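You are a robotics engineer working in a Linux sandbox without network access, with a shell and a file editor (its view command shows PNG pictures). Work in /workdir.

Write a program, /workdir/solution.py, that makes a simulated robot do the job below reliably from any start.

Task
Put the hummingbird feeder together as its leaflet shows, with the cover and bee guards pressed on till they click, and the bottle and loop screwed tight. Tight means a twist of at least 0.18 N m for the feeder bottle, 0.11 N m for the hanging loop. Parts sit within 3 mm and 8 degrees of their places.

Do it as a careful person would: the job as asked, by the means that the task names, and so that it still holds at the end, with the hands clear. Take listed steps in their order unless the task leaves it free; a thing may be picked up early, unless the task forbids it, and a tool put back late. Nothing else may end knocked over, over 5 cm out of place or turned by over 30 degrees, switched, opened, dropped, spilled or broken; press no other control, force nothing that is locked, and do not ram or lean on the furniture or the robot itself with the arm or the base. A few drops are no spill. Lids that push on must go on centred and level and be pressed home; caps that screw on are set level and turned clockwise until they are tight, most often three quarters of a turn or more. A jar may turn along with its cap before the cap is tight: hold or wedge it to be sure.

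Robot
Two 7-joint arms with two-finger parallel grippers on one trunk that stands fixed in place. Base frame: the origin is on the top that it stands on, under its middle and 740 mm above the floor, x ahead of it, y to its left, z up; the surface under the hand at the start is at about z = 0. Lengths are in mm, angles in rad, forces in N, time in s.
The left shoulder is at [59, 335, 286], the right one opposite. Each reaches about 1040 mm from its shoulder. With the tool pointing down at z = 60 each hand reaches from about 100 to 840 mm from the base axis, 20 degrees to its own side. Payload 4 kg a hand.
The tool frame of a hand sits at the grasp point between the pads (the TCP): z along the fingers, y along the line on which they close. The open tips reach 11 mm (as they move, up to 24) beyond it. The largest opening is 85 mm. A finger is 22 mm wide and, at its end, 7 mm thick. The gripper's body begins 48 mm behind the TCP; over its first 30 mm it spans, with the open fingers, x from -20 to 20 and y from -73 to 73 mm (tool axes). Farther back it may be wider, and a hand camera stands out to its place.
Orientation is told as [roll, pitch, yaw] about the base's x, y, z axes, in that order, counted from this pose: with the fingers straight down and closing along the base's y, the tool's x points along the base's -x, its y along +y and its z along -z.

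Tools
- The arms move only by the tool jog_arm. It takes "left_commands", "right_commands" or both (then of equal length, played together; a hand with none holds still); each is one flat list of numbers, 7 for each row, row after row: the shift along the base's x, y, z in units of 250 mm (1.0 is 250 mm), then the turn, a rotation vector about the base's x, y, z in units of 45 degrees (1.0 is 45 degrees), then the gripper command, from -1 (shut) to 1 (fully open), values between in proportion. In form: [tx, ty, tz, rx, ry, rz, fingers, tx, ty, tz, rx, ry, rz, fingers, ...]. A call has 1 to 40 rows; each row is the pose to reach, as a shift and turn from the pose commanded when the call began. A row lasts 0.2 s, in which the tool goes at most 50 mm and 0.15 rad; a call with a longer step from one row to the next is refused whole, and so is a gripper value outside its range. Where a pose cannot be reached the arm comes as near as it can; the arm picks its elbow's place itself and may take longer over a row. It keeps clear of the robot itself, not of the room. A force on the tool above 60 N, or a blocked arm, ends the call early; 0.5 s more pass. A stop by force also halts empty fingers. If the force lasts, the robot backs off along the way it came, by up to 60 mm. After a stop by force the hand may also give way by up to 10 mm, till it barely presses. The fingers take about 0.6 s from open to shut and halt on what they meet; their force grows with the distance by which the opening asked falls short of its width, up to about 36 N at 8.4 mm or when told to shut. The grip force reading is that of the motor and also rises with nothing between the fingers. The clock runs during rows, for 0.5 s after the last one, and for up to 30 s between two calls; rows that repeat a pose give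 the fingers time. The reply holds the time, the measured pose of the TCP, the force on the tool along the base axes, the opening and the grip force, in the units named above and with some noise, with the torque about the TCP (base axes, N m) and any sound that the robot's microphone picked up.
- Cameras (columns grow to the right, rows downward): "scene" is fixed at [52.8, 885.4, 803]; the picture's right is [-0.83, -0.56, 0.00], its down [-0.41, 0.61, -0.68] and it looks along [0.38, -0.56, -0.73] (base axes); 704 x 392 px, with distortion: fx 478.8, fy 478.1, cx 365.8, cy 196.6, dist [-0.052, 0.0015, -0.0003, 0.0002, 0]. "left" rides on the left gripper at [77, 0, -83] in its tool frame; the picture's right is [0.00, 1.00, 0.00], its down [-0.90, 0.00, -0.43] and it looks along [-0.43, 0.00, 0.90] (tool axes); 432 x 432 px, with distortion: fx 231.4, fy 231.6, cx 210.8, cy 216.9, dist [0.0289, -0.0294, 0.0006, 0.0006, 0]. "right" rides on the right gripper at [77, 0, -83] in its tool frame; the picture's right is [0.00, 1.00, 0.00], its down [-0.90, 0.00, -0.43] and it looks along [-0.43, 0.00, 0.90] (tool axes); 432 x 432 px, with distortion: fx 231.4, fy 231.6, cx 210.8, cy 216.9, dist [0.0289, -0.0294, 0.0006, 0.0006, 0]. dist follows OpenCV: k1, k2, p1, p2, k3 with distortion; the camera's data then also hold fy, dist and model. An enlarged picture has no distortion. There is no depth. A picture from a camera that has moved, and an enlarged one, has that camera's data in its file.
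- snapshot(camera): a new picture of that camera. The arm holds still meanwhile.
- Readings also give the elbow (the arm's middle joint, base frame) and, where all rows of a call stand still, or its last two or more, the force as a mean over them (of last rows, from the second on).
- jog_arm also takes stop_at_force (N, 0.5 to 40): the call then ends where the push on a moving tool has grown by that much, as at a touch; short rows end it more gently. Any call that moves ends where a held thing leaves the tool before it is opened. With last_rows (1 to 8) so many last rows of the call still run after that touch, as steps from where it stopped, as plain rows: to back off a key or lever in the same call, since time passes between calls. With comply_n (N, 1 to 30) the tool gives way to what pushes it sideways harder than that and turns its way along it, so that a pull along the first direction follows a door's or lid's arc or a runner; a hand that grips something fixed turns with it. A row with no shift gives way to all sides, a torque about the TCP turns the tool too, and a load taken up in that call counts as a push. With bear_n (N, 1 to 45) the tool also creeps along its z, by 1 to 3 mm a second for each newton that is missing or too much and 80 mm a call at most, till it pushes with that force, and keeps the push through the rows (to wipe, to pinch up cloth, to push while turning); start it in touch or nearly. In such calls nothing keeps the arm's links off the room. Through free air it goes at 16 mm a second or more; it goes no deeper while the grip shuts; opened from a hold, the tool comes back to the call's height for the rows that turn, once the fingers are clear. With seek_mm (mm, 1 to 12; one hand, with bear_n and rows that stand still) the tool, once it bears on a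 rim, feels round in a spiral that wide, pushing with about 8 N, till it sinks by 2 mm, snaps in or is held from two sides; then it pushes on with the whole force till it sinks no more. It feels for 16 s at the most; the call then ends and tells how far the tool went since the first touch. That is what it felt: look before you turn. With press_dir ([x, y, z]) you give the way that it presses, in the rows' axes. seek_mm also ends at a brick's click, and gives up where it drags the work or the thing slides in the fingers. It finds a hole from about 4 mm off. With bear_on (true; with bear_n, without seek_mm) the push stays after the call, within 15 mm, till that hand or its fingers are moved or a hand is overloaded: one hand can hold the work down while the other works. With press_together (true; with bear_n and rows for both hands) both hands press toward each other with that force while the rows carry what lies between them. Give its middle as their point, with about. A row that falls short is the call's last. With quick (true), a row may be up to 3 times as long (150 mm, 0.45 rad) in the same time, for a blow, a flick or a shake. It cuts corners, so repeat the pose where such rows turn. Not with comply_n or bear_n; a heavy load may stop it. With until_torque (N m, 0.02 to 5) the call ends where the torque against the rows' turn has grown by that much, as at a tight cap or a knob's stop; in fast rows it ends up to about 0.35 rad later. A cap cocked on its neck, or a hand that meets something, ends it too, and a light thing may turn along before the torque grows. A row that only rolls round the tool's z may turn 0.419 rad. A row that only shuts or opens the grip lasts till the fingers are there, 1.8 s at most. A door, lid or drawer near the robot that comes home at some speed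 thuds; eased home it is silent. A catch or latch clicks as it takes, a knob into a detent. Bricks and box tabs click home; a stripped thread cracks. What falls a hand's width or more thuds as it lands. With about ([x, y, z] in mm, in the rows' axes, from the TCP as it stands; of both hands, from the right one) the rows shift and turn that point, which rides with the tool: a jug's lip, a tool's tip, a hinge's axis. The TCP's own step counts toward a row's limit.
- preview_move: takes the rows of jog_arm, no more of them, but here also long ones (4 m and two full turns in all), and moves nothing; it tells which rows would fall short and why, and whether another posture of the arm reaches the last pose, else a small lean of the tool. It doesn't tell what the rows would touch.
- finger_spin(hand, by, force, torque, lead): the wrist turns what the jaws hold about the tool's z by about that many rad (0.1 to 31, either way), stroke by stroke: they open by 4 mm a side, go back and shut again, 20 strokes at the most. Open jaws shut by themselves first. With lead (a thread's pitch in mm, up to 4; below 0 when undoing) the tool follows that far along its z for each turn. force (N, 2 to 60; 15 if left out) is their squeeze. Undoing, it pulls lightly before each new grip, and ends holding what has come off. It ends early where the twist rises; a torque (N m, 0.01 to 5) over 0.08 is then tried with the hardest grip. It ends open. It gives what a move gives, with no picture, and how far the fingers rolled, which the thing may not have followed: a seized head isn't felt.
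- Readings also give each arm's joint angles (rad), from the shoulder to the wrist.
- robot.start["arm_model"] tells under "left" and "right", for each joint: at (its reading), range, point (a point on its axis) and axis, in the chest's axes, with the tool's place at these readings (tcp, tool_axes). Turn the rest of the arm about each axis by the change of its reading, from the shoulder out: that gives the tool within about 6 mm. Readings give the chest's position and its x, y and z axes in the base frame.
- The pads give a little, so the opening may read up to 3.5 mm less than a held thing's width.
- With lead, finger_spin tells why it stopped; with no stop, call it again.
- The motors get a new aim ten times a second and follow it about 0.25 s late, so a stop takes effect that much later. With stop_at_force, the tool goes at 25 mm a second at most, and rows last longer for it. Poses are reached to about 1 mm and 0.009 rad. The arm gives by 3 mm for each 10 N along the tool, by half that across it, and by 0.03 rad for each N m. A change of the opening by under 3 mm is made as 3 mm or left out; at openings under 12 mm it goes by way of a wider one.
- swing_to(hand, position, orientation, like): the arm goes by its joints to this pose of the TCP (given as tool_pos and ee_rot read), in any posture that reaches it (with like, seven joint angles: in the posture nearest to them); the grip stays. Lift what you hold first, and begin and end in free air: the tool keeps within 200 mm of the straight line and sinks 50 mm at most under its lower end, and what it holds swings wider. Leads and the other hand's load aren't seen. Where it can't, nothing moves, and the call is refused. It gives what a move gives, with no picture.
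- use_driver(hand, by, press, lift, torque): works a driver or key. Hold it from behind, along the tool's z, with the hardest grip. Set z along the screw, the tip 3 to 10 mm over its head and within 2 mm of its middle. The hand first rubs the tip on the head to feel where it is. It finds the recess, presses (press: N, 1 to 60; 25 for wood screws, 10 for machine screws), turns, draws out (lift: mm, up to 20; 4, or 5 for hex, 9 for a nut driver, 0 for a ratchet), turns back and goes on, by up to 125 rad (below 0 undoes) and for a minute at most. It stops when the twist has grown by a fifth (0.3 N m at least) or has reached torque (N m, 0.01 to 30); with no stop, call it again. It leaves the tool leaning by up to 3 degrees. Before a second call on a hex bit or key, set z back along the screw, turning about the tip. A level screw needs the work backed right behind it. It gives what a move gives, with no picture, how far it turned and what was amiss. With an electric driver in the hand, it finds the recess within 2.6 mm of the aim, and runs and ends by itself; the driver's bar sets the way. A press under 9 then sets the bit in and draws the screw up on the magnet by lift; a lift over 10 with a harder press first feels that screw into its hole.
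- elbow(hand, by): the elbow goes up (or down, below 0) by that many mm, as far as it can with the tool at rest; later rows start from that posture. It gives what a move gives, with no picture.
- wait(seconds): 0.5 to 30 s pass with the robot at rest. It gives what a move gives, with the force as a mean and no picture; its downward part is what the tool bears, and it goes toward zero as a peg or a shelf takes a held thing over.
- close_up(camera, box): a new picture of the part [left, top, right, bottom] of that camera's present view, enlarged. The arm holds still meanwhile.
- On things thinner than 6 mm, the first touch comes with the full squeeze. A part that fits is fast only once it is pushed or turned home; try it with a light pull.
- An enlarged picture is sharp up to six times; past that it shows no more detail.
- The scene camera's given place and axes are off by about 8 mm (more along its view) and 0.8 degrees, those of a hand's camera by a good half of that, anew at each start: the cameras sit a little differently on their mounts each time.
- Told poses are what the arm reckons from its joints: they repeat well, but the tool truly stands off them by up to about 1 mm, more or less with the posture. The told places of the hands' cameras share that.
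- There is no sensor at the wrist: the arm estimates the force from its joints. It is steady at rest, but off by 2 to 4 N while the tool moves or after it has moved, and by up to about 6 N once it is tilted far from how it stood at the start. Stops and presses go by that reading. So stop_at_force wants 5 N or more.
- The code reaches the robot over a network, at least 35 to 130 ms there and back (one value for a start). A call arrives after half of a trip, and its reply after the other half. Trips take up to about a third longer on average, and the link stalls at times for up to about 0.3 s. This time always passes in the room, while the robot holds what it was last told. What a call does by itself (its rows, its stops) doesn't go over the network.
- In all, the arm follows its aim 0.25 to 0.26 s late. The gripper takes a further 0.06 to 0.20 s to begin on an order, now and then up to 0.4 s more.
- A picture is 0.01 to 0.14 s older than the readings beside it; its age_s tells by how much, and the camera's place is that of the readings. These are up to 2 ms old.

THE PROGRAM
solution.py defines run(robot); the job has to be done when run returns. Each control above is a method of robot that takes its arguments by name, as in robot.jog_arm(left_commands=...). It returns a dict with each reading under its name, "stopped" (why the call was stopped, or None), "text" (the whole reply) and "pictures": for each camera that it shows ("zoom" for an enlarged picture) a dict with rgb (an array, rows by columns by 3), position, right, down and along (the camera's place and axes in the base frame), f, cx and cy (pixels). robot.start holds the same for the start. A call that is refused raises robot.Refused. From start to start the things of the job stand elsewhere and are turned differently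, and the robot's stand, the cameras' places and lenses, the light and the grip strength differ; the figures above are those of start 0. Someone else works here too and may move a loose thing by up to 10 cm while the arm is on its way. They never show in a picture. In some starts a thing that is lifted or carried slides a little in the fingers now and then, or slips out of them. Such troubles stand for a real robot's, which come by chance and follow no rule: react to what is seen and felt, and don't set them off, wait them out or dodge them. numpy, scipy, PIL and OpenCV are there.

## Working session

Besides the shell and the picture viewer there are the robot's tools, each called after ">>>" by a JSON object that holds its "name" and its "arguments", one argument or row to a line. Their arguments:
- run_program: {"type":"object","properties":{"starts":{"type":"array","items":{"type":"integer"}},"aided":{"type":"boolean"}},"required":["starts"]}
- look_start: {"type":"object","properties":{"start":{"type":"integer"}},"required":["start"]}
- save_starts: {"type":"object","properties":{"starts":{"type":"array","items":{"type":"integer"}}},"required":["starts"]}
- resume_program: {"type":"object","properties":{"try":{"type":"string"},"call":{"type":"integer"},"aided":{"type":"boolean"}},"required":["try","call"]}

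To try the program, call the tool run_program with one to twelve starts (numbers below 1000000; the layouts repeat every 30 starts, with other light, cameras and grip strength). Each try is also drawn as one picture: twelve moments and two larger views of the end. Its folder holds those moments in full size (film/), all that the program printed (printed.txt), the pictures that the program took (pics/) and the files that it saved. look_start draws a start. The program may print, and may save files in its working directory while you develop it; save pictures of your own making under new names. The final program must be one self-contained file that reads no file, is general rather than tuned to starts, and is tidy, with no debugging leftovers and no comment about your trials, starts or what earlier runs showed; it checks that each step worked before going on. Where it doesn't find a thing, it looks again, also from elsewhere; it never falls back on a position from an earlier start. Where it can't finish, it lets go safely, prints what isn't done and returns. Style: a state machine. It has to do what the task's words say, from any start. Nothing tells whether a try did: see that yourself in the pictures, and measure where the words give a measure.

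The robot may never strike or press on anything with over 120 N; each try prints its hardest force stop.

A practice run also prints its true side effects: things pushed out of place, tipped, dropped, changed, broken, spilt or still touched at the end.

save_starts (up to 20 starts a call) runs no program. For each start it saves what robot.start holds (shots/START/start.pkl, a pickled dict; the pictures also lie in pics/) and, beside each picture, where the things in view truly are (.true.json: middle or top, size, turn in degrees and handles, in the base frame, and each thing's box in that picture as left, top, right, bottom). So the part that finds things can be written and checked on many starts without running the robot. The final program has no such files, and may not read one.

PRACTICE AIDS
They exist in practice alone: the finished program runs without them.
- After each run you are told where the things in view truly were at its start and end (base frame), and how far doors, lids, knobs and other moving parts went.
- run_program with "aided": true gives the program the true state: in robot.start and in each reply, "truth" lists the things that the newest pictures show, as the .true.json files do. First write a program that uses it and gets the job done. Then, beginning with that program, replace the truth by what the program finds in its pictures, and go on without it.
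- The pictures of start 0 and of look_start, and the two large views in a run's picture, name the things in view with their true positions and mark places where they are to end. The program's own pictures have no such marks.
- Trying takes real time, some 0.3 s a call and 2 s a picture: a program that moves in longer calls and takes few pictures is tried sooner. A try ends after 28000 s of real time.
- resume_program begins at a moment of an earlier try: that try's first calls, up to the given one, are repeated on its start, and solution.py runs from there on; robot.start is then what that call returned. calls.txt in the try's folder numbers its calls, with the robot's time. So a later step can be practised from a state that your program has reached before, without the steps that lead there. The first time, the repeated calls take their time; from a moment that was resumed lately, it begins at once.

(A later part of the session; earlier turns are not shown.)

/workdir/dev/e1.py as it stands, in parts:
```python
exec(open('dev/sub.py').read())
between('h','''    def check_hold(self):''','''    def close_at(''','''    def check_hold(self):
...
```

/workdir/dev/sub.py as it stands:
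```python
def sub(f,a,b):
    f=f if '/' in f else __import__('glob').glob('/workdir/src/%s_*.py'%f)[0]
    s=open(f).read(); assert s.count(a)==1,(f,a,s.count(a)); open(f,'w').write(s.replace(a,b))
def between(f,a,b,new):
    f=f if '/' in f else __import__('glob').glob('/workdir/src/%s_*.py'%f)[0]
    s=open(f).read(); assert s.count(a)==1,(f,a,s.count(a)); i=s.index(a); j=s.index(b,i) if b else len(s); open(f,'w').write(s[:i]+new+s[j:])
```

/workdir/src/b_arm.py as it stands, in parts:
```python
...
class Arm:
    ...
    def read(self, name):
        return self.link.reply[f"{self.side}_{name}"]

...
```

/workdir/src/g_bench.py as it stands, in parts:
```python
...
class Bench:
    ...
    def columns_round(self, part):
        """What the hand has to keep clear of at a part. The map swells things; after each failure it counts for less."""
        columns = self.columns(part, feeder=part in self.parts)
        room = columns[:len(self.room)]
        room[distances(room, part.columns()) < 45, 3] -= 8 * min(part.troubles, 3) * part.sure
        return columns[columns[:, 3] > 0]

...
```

```bash
cd /workdir && cat src/j_job.py
```

```text
# --------------------------------------------------------------------------- the job

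PARKING = tool_pose([250, -650, 430], -1.6)
NECK_GAP, NECK_TOP = 29.0, 50.0    # at this opening the fingertips stand on the rim of the cover's neck
BRACE_OPENING = 26.0
MOST_TROUBLES, MOST_BUMPS, MOST_MISSES, MOST_ROUNDS = 30, 2, 7, 90


class State(Enum):
    START = auto()
    SURVEY = auto()
    CALIBRATE = auto()
    CHOOSE = auto()
    CLEAR_WAY = auto()
    FETCH = auto()
    LAY_BASIN = auto()
    MOUNT = auto()
    PRESS = auto()
    SCREW = auto()
    TIGHTEN = auto()
    CONFIRM = auto()
    RECOVER = auto()
    FINISH = auto()
    DONE = auto()


def hops(step):
    """Level shifts to try: none at first, then rings round that."""
    rings = [circle(k * step, 0, 6 * k) @ turn_z(0.5 * k) for k in (1, 2)]
    return np.vstack([np.zeros(3), *rings])


def brace_pose(guard, bearing):
    """The tool pose that takes a mounted bee guard from outside, over the rim of its flower."""
    pose = tool_pose([0, 0, 0], bearing, math.radians(60))
    return pose.moved(guard + UP * 5.5 - 2.5 * heading(bearing) - pose.R @ [-10, 0, tip_reach(GUARD.width)])


class Job:
    """The state machine. Each state is a method that returns the next state."""

    def __init__(self, robot):
        self.link, self.bench = Link(robot), Bench()
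        self.feeder = self.bench.feeder
        self.hand, self.helper = Hand(self.link, "left", self.bench), Hand(self.link, "right", self.bench)
        self.eye = Eye(self.hand)
        self.part = None           # the loose part that is being worked on
        self.owed = None           # the state that the part last put on still has to go through
        self.brace = None          # the helper's way back while it holds the feeder
        self.pictures, self.surveys, self.calibrated = [], 0, False
        self.clicks = self.rounds = self.misses = 0
        self.troubles, self.lost = [], False

    def run(self):
        state = State.START
        while state is not State.DONE:
            try:
                state = getattr(self, state.name.lower())()
            except (Trouble, self.link.robot.Refused, ValueError) as trouble:    # ValueError: no solution to a fit
                print(f"{state.name.lower()}: {trouble}")
                self.troubles.append(trouble)
                if state is State.FINISH:
                    break
                bumps = sum(isinstance(each, Bumped) for each in self.troubles)
                state = State.RECOVER if len(self.troubles) < MOST_TROUBLES and bumps < MOST_BUMPS else State.FINISH
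        print("not done: " + ", ".join(self.undone()) if self.undone() else "the feeder is put together")

    def undone(self):
        missing = [kind.name for kind in KINDS if self.feeder.count(kind) < kind.count]
        return missing + ([f"{self.owed.name.lower()} the {self.feeder.places[-1][0].name}"] if self.owed else [])

    # ---- states

    def start(self):
        """The helper goes out of the way, and as it goes maps the tall things on its side."""
        views = [View(picture, ORIGIN) for picture in self.helper.tour(HELPER_STATIONS)]
        self.bench.far_side = [points[(points[:, 1] < -100) & (points[:, 2] > 65)] for points in depth_clouds(views)]
        self.helper.travel(PARKING)
        return State.SURVEY

    def survey(self):
        self.pictures = self.eye.sweep(0.08 * wrap(self.surveys, 3))
        self.surveys += 1
        self.eye.study(self.pictures)
        self.lost = False
        if not self.feeder.places:
            self.bench.site = None
        return State.CHOOSE if self.calibrated else State.CALIBRATE

    def calibrate(self):
        def awkward(guard):
            room = distances([guard.frame.p], self.bench.columns()[self.bench.columns()[:, 3] > 45])[0]
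            return abs(self.hand.polar(guard.frame)[0] - 400) + 2 * max(0, 130 - room)

        for guard in sorted(self.bench.loose(GUARD), key=awkward):
            if self.eye.calibrate(guard):
                self.calibrated, self.bench.parts = True, []
                self.eye.study(self.pictures)
                return State.CHOOSE
        raise Lost("the camera could not be checked on a bee guard")

    def choose(self):
        """Picks what to do next, in the leaflet's order."""
        bench, self.rounds = self.bench, self.rounds + 1
        kind = next((kind for kind in KINDS if self.feeder.count(kind) < kind.count), None)
        if self.owed:
            return self.owed
        if kind is None or self.rounds > MOST_ROUNDS or self.misses > MOST_MISSES:
            return State.FINISH
        if not bench.loose(kind):
            self.misses += 1
            if self.misses % 3 != 2 or not bench.loose(BOTTLE) or bench.site is None:
                raise Lost(f"no {kind.name} is in sight")
            self.part = bench.loose(BOTTLE)[0]    # it may lie over a small part
            return State.CLEAR_WAY
        if bench.site is None:
            bench.choose_site(self.hand.shoulder, self.helper.shoulder)

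        def handiest(parts):
            return min(parts, key=lambda part: (part.troubles, norm(part.frame.p - bench.site)))

        self.part = handiest(bench.loose(kind))
        if bench.in_the_way(self.part):
            self.part = handiest(bench.in_the_way(self.part))
            return State.CLEAR_WAY
        return State.FETCH

    def clear_way(self):
        self.take(self.part)
        self.put_aside(stand=self.part.stands)
        return State.CHOOSE

    def fetch(self):
        """Takes the part. One that is not held as it has to go on is stood on the table and taken anew."""
        part, hand = self.part, self.hand
        self.take(part)
        if part.kind is BASIN:
            return State.LAY_BASIN
        square = abs(hand.pose.lean) < 0.05 and (part.kind is not GUARD or abs(hand.hold.p[0]) < 2)
        if part.stands and (square or part.kind in (COVER, PERCH)):
            return State.MOUNT
        self.put_aside(stand=part.stands or can_rest(ORIGIN, hand.hold))
        return State.CHOOSE

    def lay_basin(self):
        self.put_down([(0, upright(self.bench.site, yaw)) for yaw in YAWS])
        self.bench.parts.remove(self.part)
        self.feeder.frame = self.part.frame
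        self.feeder.places.append((BASIN, ORIGIN))
        self.owed = State.CONFIRM
        return self.owed

    def mount(self):
        """Looks at the feeder past the held part, then feels the part into its place."""
        hand, feeder, kind = self.hand, self.feeder, self.part.kind
        for _ in range(3):
            option = hand.reach(self.mountings(), self.bench.columns(self.part, feeder=False))
            before = feeder.frame
            self.eye.locate_rod() if kind in (MOAT, LOOP) else self.eye.locate_feeder()
            if alike(before, feeder.frame, 10, 0.15):
                break
        place, turn = option.detail
        self.clicks = self.link.clicks
        self.insert(feeder.frame @ place @ upright([0, 0, 0], turn))
        if kind is COVER:
            feeder.frame = upright(hand.load.p * [1, 1, 0], hand.load.yaw)
        self.bench.parts.remove(self.part)
        feeder.places.append((kind, place))
        self.owed = State.SCREW if FITTINGS[kind].pitch else State.PRESS if kind in (COVER, GUARD) else State.CONFIRM
        if kind not in (GUARD, BOTTLE, LOOP):
            hand.let_go(hand.width + 7, 50)
        return self.owed

    def press(self):
        """Presses the cover or a guard till it clicks: in the grip if it is still held, else with the fingertips."""
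        hand, (kind, place) = self.hand, self.feeder.places[-1]
        gap, top = (NECK_GAP, NECK_TOP) if kind is COVER else (0, GUARD.seat + GUARD.height)
        if not hand.held:
            option = self.hover(place, top + tip_reach(gap), gap)
            self.eye.locate_feeder()
            pose = tool_pose([*(self.feeder.frame @ place).p[:2], option.pose.p[2]], option.pose.yaw)
            hand.go(pose.back(14))
            hand.feel(pose.back(-2))
        for push in (22, 34, 45, 45):
            if self.link.clicks == self.clicks:
                hand.bear(push)
        hand.let_go(kind.opening if hand.held else gap, 50)
        if self.link.clicks == self.clicks:
            raise Trouble(f"the {kind.name} has not clicked")
        print(f"the {kind.name} has clicked")
        self.owed = State.CONFIRM
        return self.owed

    def screw(self):
        """Runs the thread down, the feeder standing free, till the part sinks no more."""
        hand, kind = self.hand, self.feeder.places[-1][0]
        per_rad = FITTINGS[kind].pitch / TAU
        self.hold_top()
        self.feeder.turn_known = False
        for strokes in range(1, 12):
            if hand.stroke < 1:
                self.wind_back()
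            hand.bear(8)
            height = hand.load.p[2]
            rest = (height - kind.seat + 0.25 * strokes) / per_rad
            angle = min(hand.stroke, max(0.3, rest))
            hand.roll(-angle, bear_n=8)
            stuck = height - hand.load.p[2] < 0.3 * angle * per_rad
            if angle > rest - 0.3 or stuck and height < kind.seat + 3:
                break
        if hand.load.p[2] > kind.seat + 3:
            raise Trouble(f"the {kind.name} does not go down its thread")
        self.owed = State.TIGHTEN
        return self.owed

    def tighten(self):
        """Turns the part in small steps; the helper holds the feeder at a guard and feels the twist."""
        hand, kind = self.hand, self.feeder.places[-1][0]
        self.hold_top()
        clockwise = heading(self.hold_feeder() - PI / 2)

        def turn(angle, **options):
            hand.roll(angle, **options)
            return clockwise @ self.helper.read("mean force") * PORT_CIRCLE / 1000

        twists, wanted = [turn(0, bear_n=15)], FITTINGS[kind].torque
        while twists[-1] - min(twists[-16:]) < wanted and twists[-1] - min(twists) < wanted + 0.12:
            if hand.stroke < 0.15:
                raise Trouble(f"the {kind.name} is not tight yet")
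            twists.append(turn(-0.065 if twists[-1] > min(twists[-16:]) + 0.04 else -0.11, bear_n=15))
        twist = twists[-1] - min(twists[-16:])
        hand.ease()
        for _ in range(5):
            if turn(0.07) < twists[-1] - 0.7 * twist:
                break
        print(f"the {kind.name} is tight at {twist:.2f} N m")
        self.owed, self.feeder.turn_known = State.CONFIRM, False
        hand.let_go(kind.opening, 70)
        self.free_feeder()
        return self.owed

    def confirm(self):
        """Looks whether the part last put on sits at its place."""
        feeder, (kind, place) = self.feeder, self.feeder.places[-1]
        self.hover(place, kind.seat + kind.height + 25, max(self.hand.gap, 40))
        photo = self.eye.locate_feeder()
        self.owed = None
        if kind in (PERCH, FLOWER, MOAT) and not self.eye.sees_in_place(photo, kind, place):
            feeder.places.pop()
            raise Lost(f"the {kind.name} is not at its place")
        self.bench.site = feeder.frame.p
        print(f"the {kind.name} is in place")
        return State.CHOOSE

    def recover(self):
        """Makes safe; looks anew if a part is lost, or if even the sure things on the map bar the way."""
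        trouble = self.troubles[-1]
        self.lost |= isinstance(trouble, Lost) or isinstance(trouble, Blocked) and not self.bench.forget_specks()
        if self.part:
            self.part.troubles += 1
            barred = self.lost and isinstance(trouble, Blocked) and self.part.troubles > 2
            if (barred or isinstance(trouble, Bumped)) and not self.part.sure:
                self.bench.mistakes.append(self.part)
        self.make_safe()
        return State.SURVEY if self.lost else State.CHOOSE

    def finish(self):
        self.make_safe()
        self.hand.rise(max(0.0, 320 - self.hand.pose.p[2]))
        return State.DONE

    # ---- what the states are made of

    def make_safe(self):
        """Lets go of the feeder, and lays down a loose part that is still held."""
        hand = self.hand
        if hand.held in self.bench.parts:
            with suppress(Blocked):
                self.put_aside(stand=hand.held.stands)
        if hand.held in self.bench.parts:
            with suppress(Blocked):
                self.put_down([(0, hand.held.frame)])
        if hand.held in self.bench.parts:
            hand.feel(hand.aim.moved(-UP * max(2.0, hand.load.p[2] - hand.held.frame.p[2])))
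            self.lost = True
        if hand.held or hand.asked == 0:
            hand.let_go(hand.gap + 14, 70)
        self.free_feeder()

    def take(self, part):
        """Looks at the part from near by till the plan stands, then grips it."""
        hand, chosen = self.hand, None
        for _ in range(5):
            from_above = part.kind in SMALL_KINDS and not part.stands    # its grasps give too flat a view
            options = grasps(part) if chosen else lookouts(part) + ([] if from_above else grasps(part))
            for option in options if chosen and not from_above else []:
                option.cost += 2 * (not alike(option.pose, chosen.pose, 30, 0.2))
            option = hand.reach(options, self.bench.columns_round(part))
            if chosen and (from_above or alike(option.pose, chosen.pose, 12, 0.2)):
                return hand.grip(part, option.pose, option.detail)
            chosen = option
            self.eye.locate(part)
        raise Trouble(f"no steady plan to take the {part.kind.name}")

    def put_down(self, frames):
        """Sets the held part on the table in the easiest of these frames (cost, frame)."""
        hand, part = self.hand, self.hand.held
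        poses = [(cost, frame @ hand.hold.inverse(), frame) for cost, frame in frames]
        opening = max(part.opening, hand.width + 12)
        option = hand.reach([Option(cost, pose.moved(UP * 50), pose.moved(UP * 3), opening, frame)
                             for cost, pose, frame in poses])
        hand.go(option.pose.moved(UP * 19))
        hand.feel(option.pose.moved(-UP * 7), 6, 2)
        hand.check_hold()
        part.frame = Frame(np.r_[hand.load.p[:2], option.detail.p[2]], option.detail.R)
        hand.let_go(opening, 45)

    def put_aside(self, stand):
        """Sets the held part on a free spot: upright, or lying so that it can be stood up from there."""
        hand, part, kind = self.hand, self.hand.held, self.hand.held.kind
        spots = self.bench.free_spots(hand.shoulder, part, kind.radius if stand else kind.height / 2)
        if stand:
            return self.put_down([(cost, upright(point, yaw)) for cost, point in spots for yaw in YAWS[::2]])
        columns, frames, rests = self.bench.columns(part), [], [(0, part.frame)]
        if part.upturned and can_rest(on_its_side(part, hand.hold), hand.hold, GUARD.width):
            rests = [(0, on_its_side(part, hand.hold)), (2 * DETOUR, part.frame)]
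        for (extra, rest), (cost, point), turn in itertools.product(rests, spots[::5], YAWS[::2]):
            laid = Part(kind, turned(rest, turn, kind.height / 2).moved(point - part.middle * [1, 1, 0]))
            settled = Part(kind, lying(kind, point, laid.bearing, kind.rests[-1]))
            direct = [Option(cost, pose.back(60), pose, opening)
                      for cost, pose, opening, _ in lying_grasps(settled) if cost < DETOUR]
            frames.append((extra + cost + min(DETOUR, hand.least_cost(direct, columns)), laid.frame))
        return self.put_down(frames)

    def mountings(self):
        """Options to put the held part on, each with its place on the feeder and its turn there."""
        hand, feeder, kind = self.hand, self.feeder, self.part.kind
        fitting, tool, options = FITTINGS[kind], hand.hold.inverse(), []
        above = max(part.columns()[:, 3].max() for part in feeder.parts()) + (45 if kind is COVER else 16) - kind.seat
        for place in feeder.open_places(kind):
            if kind is PERCH:
                turns = np.arange(4) * PI / 2
            elif kind.count > 1:
                turns = math.atan2(place.p[1], place.p[0]) - tool.yaw + np.array([0, PI])
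            else:
                turns = YAWS
            for turn in turns:
                pose = feeder.frame @ place @ upright([0, 0, 0], turn) @ tool
                near = pose.moved(UP * above + fitting.aside * heading(pose.yaw))
                cost = abs(hand.polar(pose)[3] - FIRST_TWIST + 0.2) if fitting.pitch else 0
                options.append(Option(cost, near, pose, kind.opening, (place, turn)))
        return options

    def insert(self, seat):
        """Lowers the held part toward its seat; where it lands on a rim, tries again a little to each side."""
        hand, kind = self.hand, self.part.kind
        fitting = FITTINGS[kind]

        def pose(height, shift):
            return seat.moved(UP * (height - kind.seat) + shift) @ hand.hold.inverse()

        way = [pose(hand.load.p[2], 0)] * 2
        for shift in hops(fitting.hop):
            way = line(hand.aim, way[0]) + line(way[0], pose(fitting.rim + 4, shift))
            hand.follow(way + way[-1:])
            hand.feel(pose(fitting.goal, shift), 6, 1.5)
            hand.check_hold()
            if hand.load.p[2] < fitting.caught:
                return
            way = [Frame(np.r_[hand.aim.p[:2], hand.pose.p[2] + 3], hand.aim.R)]
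        hand.rise(25)
        raise Trouble(f"the {kind.name} does not go into its place")

    def hover(self, place, height, gap):
        """Goes with the fingers straight down over a place on the feeder, from where the TCP can sink to the height."""
        point = np.r_[(self.feeder.frame @ place).p[:2], height]
        poses = [tool_pose(point, yaw) for yaw in [self.hand.aim.yaw, *YAWS]]
        options = [Option(0.5 * abs(wrap(pose.yaw - poses[0].yaw)), pose.back(35), pose, gap) for pose in poses]
        return self.hand.reach(options, self.bench.columns(feeder=False))

    def hold_top(self):
        """Takes the bottle or loop on the feeder again, if the hand has let go of it."""
        if not self.hand.held:
            self.take(self.feeder.parts()[-1])

    def wind_back(self):
        """Takes the part anew with the wrist turned back; the loop's ring allows only half turns."""
        angle, period = FIRST_TWIST - self.hand.polar_now()[3], self.hand.held.kind.period
        angle = angle // period * period if period else angle
        if angle > 0.3:
            self.hand.regrip(angle)

    def hold_feeder(self):
        """The helper takes a bee guard, which is first turned its way; tells the guard's bearing."""
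        hand, helper, feeder = self.hand, self.helper, self.feeder
        columns, spins = self.bench.columns(feeder=False), np.arange(12) * PI / 24
        for attempt in range(6):
            if hand.stroke < 2.8:
                self.wind_back()
            feeder.frame, feeder.turn_known = upright(hand.load.p * [1, 1, 0], feeder.frame.yaw), False
            self.eye.locate_feeder()
            other_arm = [[*feeder.frame.p[:2], 100, 700]]
            costs = {spin: helper.least_cost(self.braces(spin), columns) + (0.7 + attempt) * (spin > 0) + 0.2 * spin
                     for spin in spins}
            spin = next((spin for spin in sorted(spins, key=costs.get)
                         if helper.plan(self.braces(spin), columns, other_arm)), None)
            if spin is None:
                break
            if spin == 0:
                option = helper.reach(self.braces(0), columns, other_arm)
                self.brace = option.near
                helper.close_at(option.pose, GUARD.gaps, GUARD.name)
                return option.detail
            hand.roll(-spin, bear_n=8)
        raise Blocked("the right hand cannot get at the feeder")

    def braces(self, spin):
        """The helper's options to take a guard once the feeder has turned clockwise by spin."""
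        frame, options = self.feeder.frame, []
        for bearing in frame.yaw - spin + np.arange(4) * PI / 2:
            pose = brace_pose(frame.p + PORT_CIRCLE * heading(bearing) + UP * GUARD.seat, bearing)
            crowding = max(0.0, -math.cos(bearing - self.hand.polar(frame)[1]))
            options.append(Option(3 * crowding, pose.back(110), pose, BRACE_OPENING, bearing))
        return options

    def free_feeder(self):
        if self.brace:
            self.helper.fingers(BRACE_OPENING)
            self.helper.go(self.brace)
            self.brace = None
            self.helper.travel(PARKING)


def run(robot):
    Job(robot).run()
```

```bash
cd /workdir && python - <<'E'
exec(open('dev/sub.py').read())
sub('g','"""What the hand has to keep clear of at a part. The map swells things; after each failure it counts for less."""','"""What the hand has to keep clear of at a part. The map swells things, so it shrinks after each failure."""')
E
dev/mk.sh dev/tail.py && awk 'length>120' src/*.py | head; cat dev/mk.sh; cat dev/tail.py | head -120
```

```text
#!/bin/bash
cd /workdir; cat src/[a-y]_*.py "$@" > solution.py; python3 -m py_compile solution.py


# ======================= development only
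import re, pickle, time, traceback, os
NAMES={'feeder basin':BASIN,'feeder cover':COVER,'perch ring':PERCH,'feeder flower':FLOWER,'bee guard':GUARD,'feeder bottle':BOTTLE,'ant moat':MOAT,'hanging loop':LOOP}
np.set_printoptions(precision=1,suppress=True,linewidth=220)
class DEV: log=[]; truth=[]; n=0; job=None; photos=[]; fits=0; sweeps=[]; t0=time.time(); calls=0
def LOG(*a): DEV.log.append(' '.join(str(x) for x in a))
_print=print
def print(*a): LOG('>>',*a); _print('[%d %.0fs]'%(DEV.calls,DEV.job.link.reply['t']),*a) if 'in place' not in a[0] and 'has clicked' not in a[0] else None
def true_of(kind,p):
    c=[t for t in DEV.truth if NAMES.get(t['name']) is kind]
    t=min(c,key=lambda t:norm(np.subtract(t['centre'],p)),default=None)
    return t and 'T %s d=%s yaw %s tilt %s z %s'%(t['centre'],np.subtract(t['centre'],p),t['yaw'],t['tilt'],t['foot_top_z'])
class Spy:
    def __init__(s,r): s.r=r; s.start=r.start; s.Refused=r.Refused
    def __getattr__(s,name):
        def call(**k):
            DEV.calls+=1
            try: r=getattr(s.r,name)(**k)
            except s.r.Refused as e: LOG('  #%d REFUSED'%DEV.calls,name,e); raise
            if r.get('truth'): DEV.truth=r['truth']
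            if name in('jog_arm','elbow'):
                side='right' if 'right_commands' in k or k.get('hand')=='right' else 'left'
                extra=[re.sub(r'stopped in row (\d+) .\w+ hand.: the force.*',r'STOP\1',l)[:170] for l in r['text'].split('\n') if not l.startswith(('left_','right_','chest','t:')) and 'joints allow' not in l and 'approached as far' not in l or 'approached as far' in l and name!='elbow']
                LOG('  #%d t%.0f'%(DEV.calls,r['t']),side[0],name[:3],len(k.get(side+'_commands',[]))//7,''.join('%s%s'%(a[:2],b) for a,b in k.items() if 'commands' not in a and name!='elbow'),r[side+'_tool_pos'],'F',r[side+'_force'],'g',r[side+'_finger_gap'],'J',np.round(r[side+'_joint angles'],1),*(['Rm',r.get('right_mean force')] if DEV.job.brace else []),*extra)
            elif name=='preview_move' and 'short' in r['text']: LOG('  #%d preview'%DEV.calls,r['text'][:260].replace('\n',' '))
            return r
        return call
def wrapm(cls,name,before=None,after=None):
    f=getattr(cls,name)
    def g(self,*a,**k):
        if before: before(self,*a,**k)
        r=f(self,*a,**k)
        if after: after(self,r,*a,**k)
        return r
    setattr(cls,name,g)
for st in State:
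    if st is not State.DONE: wrapm(Job,st.name.lower(),lambda j,st=st:LOG('==',st.name,j.part and j.part.kind.name,'real %.0f'%(time.time()-DEV.t0)))
def overlay(ph,shape,fr,hidden,size=432,text=''):
    s=size/ph.rgb.shape[0]; im=cv2.resize(ph.view.rgb[...,::-1],None,fx=s,fy=s,interpolation=cv2.INTER_CUBIC).copy()
    o=ph.outline(shape,fr,hidden)
    if len(o):
        px=ph.view.project(fr.apply(o.points)); sc=ph.view.scale(fr.apply(o.points).mean(0)); off,there=ph.edges(o,px,max(2,round(.7*sc))); ok=there&(np.abs(off)<max(1.3,.6*sc))
        for p,k in zip(px,ok): cv2.circle(im,tuple(np.round(((p+.5)*s-.5)*4).astype(int)),3,(0,255,0) if k else (255,0,255),-1,cv2.LINE_AA,2)
    cv2.putText(im,text,(3,14),0,0.45,(0,255,255),1); return im
def spyfit(f):
    def g(photo,shape,guess,hidden,reach,*a,**k):
        t=time.time(); r=f(photo,shape,guess,hidden,reach,*a,**k); DEV.fits+=1
        txt='#%d.%d sup %.2f len %d'%(DEV.calls,DEV.fits,r.support,r.length)
        LOG('   fit',txt,'reach',reach,r.frame.p,'moved',r.frame.p-guess.p,'yaw %.1f'%math.degrees(r.frame.yaw),'%.1fs'%(time.time()-t))
        cv2.imwrite('fit_%04d_%03d.jpg'%(DEV.calls,DEV.fits),overlay(photo,shape,r.frame,hidden,text=txt)); return r
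    return g
find_upright=spyfit(find_upright)
_fp=find_part
def find_part(photo,kind,guess,reach):
    r=_fp(photo,kind,guess,reach)
    if abs(guess.R[2,2])<0.7:
        DEV.fits+=1; p=Part(kind,r.frame); txt='#%d.%d lying sup %.2f len %d'%(DEV.calls,DEV.fits,r.support,r.length)
        if reach<10 or r.support>0.5:
            LOG('   fit',txt,'reach',reach,p.middle,'bearing %.0f rise %.2f roll %.2f'%(math.degrees(p.bearing),r.frame.R[2,2],r.frame.R[2,1])); cv2.imwrite('fit_%04d_%03d.jpg'%(DEV.calls,DEV.fits),overlay(photo,kind.shape,r.frame,photo.hand,text=txt))
    return r
def _loc(e,r,part): LOG('   located',part.kind.name,part.middle,'yaw %.0f up %.1f'%(math.degrees(part.frame.yaw if part.stands else part.bearing),part.frame.R[2,2]),true_of(part.kind,part.middle))
wrapm(Eye,'locate',after=_loc)
def _feed(e,r,*a,**k):
    f=e.hand.bench.feeder; h=e.hand
    p=f.parts()[min(1,len(f.places)-1)]; LOG('   feeder',f.frame.p,'yaw %.1f'%math.degrees(f.frame.yaw),true_of(p.kind,p.middle))
    if h.held: LOG('   held',true_of(h.held.kind,Part(h.held.kind,h.load).middle))
    else: p=f.parts()[-1]; LOG('   last',p.kind.name,true_of(p.kind,p.middle))
wrapm(Eye,'locate_feeder',after=_feed); wrapm(Eye,'locate_rod',after=_feed)
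def _pic(a,r,box=None):
    h=DEV.job.hand; DEV.photos.append(dict(call=DEV.calls,pic=r,truth=DEV.truth,gap=a.gap,held=h.held and h.held.kind.name,load=(h.load.p,h.load.R),side=a.side))
wrapm(Arm,'picture',after=_pic)
def _read(b,r,*a):
    for p in b.parts: LOG('   map',p.kind.name,p.middle,'' if p.stands else 'lying %.0f'%math.degrees(p.bearing))
wrapm(Bench,'read',after=_read)
wrapm(Bench,'choose_site',after=lambda b,r,*a:LOG('   site',b.site,[p.kind.name for p in b.in_the_way(b.loose(BASIN)[0])]))
wrapm(Hand,'reach',after=lambda h,o,*a,**k:LOG('   reached',h.side,o.pose.p,'twist %.2f lean %.0f cost %.1f'%(h.polar(o.pose)[3],math.degrees(o.pose.lean),o.cost)))
wrapm(Eye,'calibrate',after=lambda e,r,g:LOG('   calibrated',r,e.mount_error.p,rotation_vector(e.mount_error.R)*1000,'offset',e.hand.offset))
def _zlog(h,r,*a,**k):
    if h.held: LOG('     foot',h.load.p)
wrapm(Hand,'feel',after=_zlog); wrapm(Hand,'roll',after=_zlog); wrapm(Hand,'bear',after=_zlog)
def run(robot):
    DEV.job=job=Job(Spy(robot))
    try: job.run()
    except BaseException: LOG(traceback.format_exc()); _print(traceback.format_exc()[-600:])
    finally:
        open('log.txt','w').write('\n'.join(DEV.log)+'\n')
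        pickle.dump(dict(photos=DEV.photos,error=(job.eye.mount_error.p,job.eye.mount_error.R),gains=job.eye.gains,start={k:v for k,v in robot.start.items()}),open('data.pkl','wb'))
```

>>> {"name": "run_program", "arguments": {
  "starts": [102,36],
  "aided": true
}}

```text
start 102: the program ran to its end; ended at 2411 s after 1657 calls; force stops 0; side effects: none; picture: runs/051_start102/film.png
truly, at the start (base frame, mm): feeder basin middle [310.0, 202.0, 12.0], turned -87.0 degrees; perch ring middle [160.0, 36.0, 12.0], turned -165.0 degrees; feeder flower middle [406.0, 123.0, 5.0], turned -4.0 degrees; feeder flower middle [376.0, 385.0, 5.0], turned -97.0 degrees; feeder flower middle [513.0, -93.0, 5.0], turned -163.0 degrees; ant moat middle [314.0, 533.0, 11.0], turned -58.0 degrees; feeder cover middle [261.0, 399.0, 17.0], turned 12.0 degrees; bee guard middle [465.0, 273.0, 7.0], turned 95.0 degrees; bee guard middle [473.0, 211.0, 7.0], turned 113.0 degrees; bee guard middle [347.0, 293.0, 7.0], turned -122.0 degrees; bee guard middle [505.0, 157.0, 7.0], turned 144.0 degrees; feeder bottle middle [440.0, 519.0, 28.0], turned -133.0 degrees; hanging loop middle [169.0, 283.0, 10.0], turned 90.0 degrees; sealing ring middle [385.0, -120.0, 5.0], turned -90.0 degrees; feeder leaflet middle [634.0, 360.0, 133.0], turned -90.0 degrees; fountain bowl middle [265.0, -185.0, 14.0], turned -90.0 degrees
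truly, at the end (base frame, mm): feeder basin middle [405.0, 92.0, 12.0], turned -179.0 degrees; perch ring middle [404.0, 92.0, 26.0], turned 131.0 degrees; feeder flower middle [377.0, 122.0, 33.0], turned -114.0 degrees; feeder flower middle [375.0, 65.0, 33.0], turned 36.0 degrees; feeder flower middle [435.0, 121.0, 33.0], turned 45.0 degrees; ant moat middle [390.0, 416.0, 11.0], turned -12.0 degrees; feeder cover middle [405.0, 92.0, 34.0], turned -138.0 degrees; bee guard middle [435.0, 120.0, 42.0], turned 63.0 degrees; bee guard middle [377.0, 123.0, 42.0], turned 5.0 degrees; bee guard middle [374.0, 65.0, 42.0], turned 40.0 degrees; feeder bottle middle [405.0, 92.0, 111.0], turned -9.0 degrees; hanging loop middle [169.0, 283.0, 10.0], turned 90.0 degrees; feeder leaflet middle [634.0, 360.0, 133.0], turned -90.0 degrees
truly, parts that move: spinner crank turns from 0 (shut) to 360 (open) degrees: 0 at the start, 0 to 0 on the way, 0 at the end
[446 606s] the bottle is tight at 0.39 N m
[467 639s] mount: the ant moat has slipped out of the fingers
[512 701s] fetch: the ant moat is not where it was
[553 763s] fetch: the ant moat is not where it was
[594 823s] fetch: the ant moat is not where it was
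[634 881s] fetch: the ant moat is not where it was
[675 944s] fetch: the ant moat is not where it was
[716 1005s] fetch: the ant moat is not where it was
[757 1066s] fetch: the ant moat is not where it was
[798 1127s] fetch: the ant moat is not where it was
[839 1187s] fetch: the ant moat is not where it was
[880 1247s] fetch: the ant moat is not where it was
[921 1306s] fetch: the ant moat is not where it was
[962 1366s] fetch: the ant moat is not where it was
[1003 1426s] fetch: the ant moat is not where it was
[1043 1483s] fetch: the ant moat is not where it was
[1084 1544s] fetch: the ant moat is not where it was
[1125 1605s] fetch: the ant moat is not where it was
[1167 1671s] fetch: the ant moat is not where it was
[1208 1732s] fetch: the ant moat is not where it was
[1249 1791s] fetch: the ant moat is not where it was
[1290 1849s] fetch: the ant moat is not where it was
[1330 1909s] fetch: the ant moat is not where it was
[1371 1975s] fetch: the ant moat is not where it was
[1411 2035s] fetch: the ant moat is not where it was
[1453 2100s] fetch: the ant moat is not where it was
[1493 2162s] fetch: the ant moat is not where it was
[1534 2224s] fetch: the ant moat is not where it was
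[1574 2286s] fetch: the ant moat is not where it was
[1615 2348s] fetch: the ant moat is not where it was
[1656 2410s] fetch: the ant moat is not where it was
[1657 2411s] not done: ant moat, hanging loop

start 36: the program ran to its end; ended at 1025 s after 672 calls; force stops 0; side effects: none; picture: runs/051_start36/film.png
truly, at the start (base frame, mm): feeder basin middle [319.0, 373.0, 12.0], turned -75.0 degrees; perch ring middle [205.0, 182.0, 12.0], turned 172.0 degrees; feeder flower middle [213.0, 349.0, 5.0], turned 130.0 degrees; feeder flower middle [433.0, 85.0, 5.0], turned -34.0 degrees; feeder flower middle [470.0, 182.0, 5.0], turned -127.0 degrees; feeder flower middle [634.0, 196.0, 5.0], turned 179.0 degrees; ant moat middle [440.0, 265.0, 11.0], turned -123.0 degrees; feeder cover middle [143.0, 476.0, 17.0], turned 98.0 degrees; bee guard middle [315.0, 548.0, 7.0], turned -19.0 degrees; bee guard middle [442.0, 330.0, 7.0], turned -10.0 degrees; bee guard middle [385.0, 61.0, 7.0], turned 52.0 degrees; bee guard middle [417.0, 137.0, 7.0], turned 17.0 degrees; feeder bottle middle [425.0, 582.0, 28.0], turned -79.0 degrees; hanging loop middle [455.0, 448.0, 10.0], turned 102.0 degrees; feeder leaflet middle [631.0, 456.0, 133.0], turned -91.0 degrees; sealing ring middle [385.0, -20.0, 5.0], turned -90.0 degrees
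truly, at the end (base frame, mm): feeder basin middle [364.0, 162.0, 12.0], turned -179.0 degrees; perch ring middle [365.0, 162.0, 26.0], turned 136.0 degrees; feeder flower middle [392.0, 192.0, 33.0], turned 4.0 degrees; feeder flower middle [335.0, 131.0, 33.0], turned -120.0 degrees; feeder flower middle [332.0, 190.0, 33.0], turned 161.0 degrees; feeder flower middle [393.0, 133.0, 33.0], turned -120.0 degrees; ant moat middle [364.0, 163.0, 160.0], turned -48.0 degrees; feeder cover middle [364.0, 162.0, 34.0], turned -43.0 degrees; bee guard middle [334.0, 190.0, 42.0], turned -135.0 degrees; bee guard middle [394.0, 134.0, 42.0], turned -54.0 degrees; bee guard middle [336.0, 132.0, 42.0], turned -31.0 degrees; bee guard middle [392.0, 192.0, 42.0], turned -41.0 degrees; feeder bottle middle [364.0, 162.0, 110.0], turned 39.0 degrees; hanging loop middle [364.0, 162.0, 192.0], turned -179.0 degrees; sealing ring middle [385.0, -20.0, 5.0], turned -90.0 degrees; fountain bowl middle [265.0, -85.0, 14.0], turned -90.0 degrees
truly, parts that move: spinner crank turns from 0 (shut) to 360 (open) degrees: 0 at the start, 0 to 0 on the way, 0 at the end
[499 712s] the bottle is tight at 0.33 N m
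[661 1007s] the hanging loop is tight at 0.26 N m
[672 1025s] the feeder is put together
```

```bash
cd /workdir/runs/051_start102 && grep -n "slipped" log.txt | head -3; n=$(grep -n "slipped" log.txt | head -1 | cut -d: -f1); sed -n "$((n-14)),$((n+4))p" log.txt | cut -c1-230; echo ...; tail -n +$n log.txt | grep -v "^  #" | head -40 | cut -c1-200
```

```text
688:>> mount: the ant moat has slipped out of the fingers
>> the bottle is in place
== CHOOSE bottle real 829
== FETCH ant moat real 829
  #459 t629 l jog 18  [316.0, 532.1, 104.0] F [-1.7, -0.3, 0.7] g 70.4 J [ 0.   0.5  0.9  2.2 -0.6  0.7 -1.3]
   reached left [316.  532.   27.1] twist -1.19 lean -0 cost 0.0
   fit #460.98 sup 1.00 len 211 reach 8 [313.3 532.5   0. ] moved [-2.7  0.5  0. ] yaw -0.0 0.0s
   located ant moat [313.3 532.5  11. ] yaw -0 up 1.0 T [314.0, 533.0, 11.0] d=[0.7 0.5 0. ] yaw -58.0 tilt 0 z [0.0, 22.0]
  #462 t630 l jog 2  [312.9, 532.5, 104.2] F [-1.2, -0.2, 0.6] g 70.4 J [ 0.   0.5  0.9  2.2 -0.6  0.7 -1.3]
   reached left [313.3 532.5  27.1] twist -1.20 lean -0 cost 0.0
  #463 t631 l jog 2  [313.1, 532.9, 69.4] F [1.6, 0.3, 0.5] g 70.4 J [-0.1  0.6  0.8  2.2 -0.8  0.6 -1.2]
  #464 t635 l jog 15 st8 [313.1, 532.4, 26.5] F [-0.2, -0.5, 0.5] g 70.4 J [-0.2  0.7  0.7  2.3 -0.9  0.5 -1. ]
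  #465 t636 l jog 3  [313.0, 532.4, 26.6] F [-0.1, -0.4, 0.5] g 52.8 J [-0.2  0.7  0.7  2.3 -0.9  0.5 -1. ]
== MOUNT ant moat real 840
  #467 t639 l jog 21  [416.7, 395.7, 225.6] F [-0.9, -0.4, 0.7] g 0.0 J [ 0.6  0.3  1.   1.9 -0.3  1.1 -1.6] heard: thud stopped in row 12 (left hand): the held thing left the tool; the commanded pose is now the measured one
>> mount: the ant moat has slipped out of the fingers
== RECOVER ant moat real 843
  #468 t640 l jog 2  [416.6, 396.0, 225.5] F [-1.5, -0.5, 0.6] g 0.0 J [ 0.6  0.3  1.   1.9 -0.3  1.1 -1.6]
  #469 t642 l jog 3  [416.6, 396.0, 225.5] F [-1.5, -0.5, 0.6] g 14.1 J [ 0.6  0.3  1.   1.9 -0.3  1.1 -1.6]
  #470 t643 l jog 3  [416.3, 395.3, 296.2] F [-1.5, -0.8, -0.7] g 14.1 J [ 0.7  0.2  1.   1.8 -0.2  1.3 -1.7]
...
>> mount: the ant moat has slipped out of the fingers
== RECOVER ant moat real 843
== SURVEY ant moat real 846
   map ant moat [388. 416.  11.] 
   map hanging loop [166. 284.  10.] lying 0
== CHOOSE ant moat real 904
== FETCH ant moat real 904
   reached left [388.  416.   27.1] twist -3.14 lean -0 cost 0.0
   fit #512.99 sup 0.46 len 97 reach 8 [391.9 416.7   0. ] moved [3.9 0.7 0. ] yaw -0.0 0.0s
   fit #512.100 sup 0.44 len 92 reach 22 [392.1 416.4   0. ] moved [4.1 0.4 0. ] yaw -0.0 0.0s
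>> fetch: the ant moat is not where it was
== RECOVER ant moat real 922
== SURVEY ant moat real 922
   map ant moat [388. 416.  11.] 
   map hanging loop [166. 284.  10.] lying 0
== CHOOSE ant moat real 982
== FETCH ant moat real 982
   reached left [388.  416.   27.1] twist -3.14 lean -0 cost 0.0
   fit #553.101 sup 0.46 len 98 reach 8 [392.1 415.8   0. ] moved [ 4.1 -0.2  0. ] yaw -0.0 0.0s
   fit #553.102 sup 0.48 len 101 reach 22 [392.1 415.7   0. ] moved [ 4.1 -0.3  0. ] yaw -0.0 0.0s
>> fetch: the ant moat is not where it was
== RECOVER ant moat real 1000
== SURVEY ant moat real 1000
   map ant moat [388. 416.  11.] 
   map hanging loop [166. 284.  10.] lying 0
== CHOOSE ant moat real 1060
== FETCH ant moat real 1060
   reached left [388.  416.   27.1] twist -3.14 lean -0 cost 0.0
   fit #594.103 sup 0.44 len 93 reach 8 [392.  416.1   0. ] moved [4.  0.1 0. ] yaw -0.0 0.0s
   fit #594.104 sup 0.46 len 96 reach 22 [392.1 415.8   0. ] moved [ 4.1 -0.2  0. ] yaw -0.0 0.0s
>> fetch: the ant moat is not where it was
== RECOVER ant moat real 1077
== SURVEY ant moat real 1077
   map ant moat [388. 416.  11.] 
   map hanging loop [166. 284.  10.] lying 0
== CHOOSE ant moat real 1129
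== FETCH ant moat real 1129
   reached left [388.  416.   27.1] twist -3.14 lean -0 cost 0.0
   fit #634.105 sup 0.45 len 95 reach 8 [392.2 416.2   0. ] moved [4.2 0.2 0. ] yaw -0.0 0.0s
   fit #634.106 sup 0.45 len 95 reach 22 [392.3 415.8   0. ] moved [ 4.3 -0.2  0. ] yaw -0.0 0.0s
```

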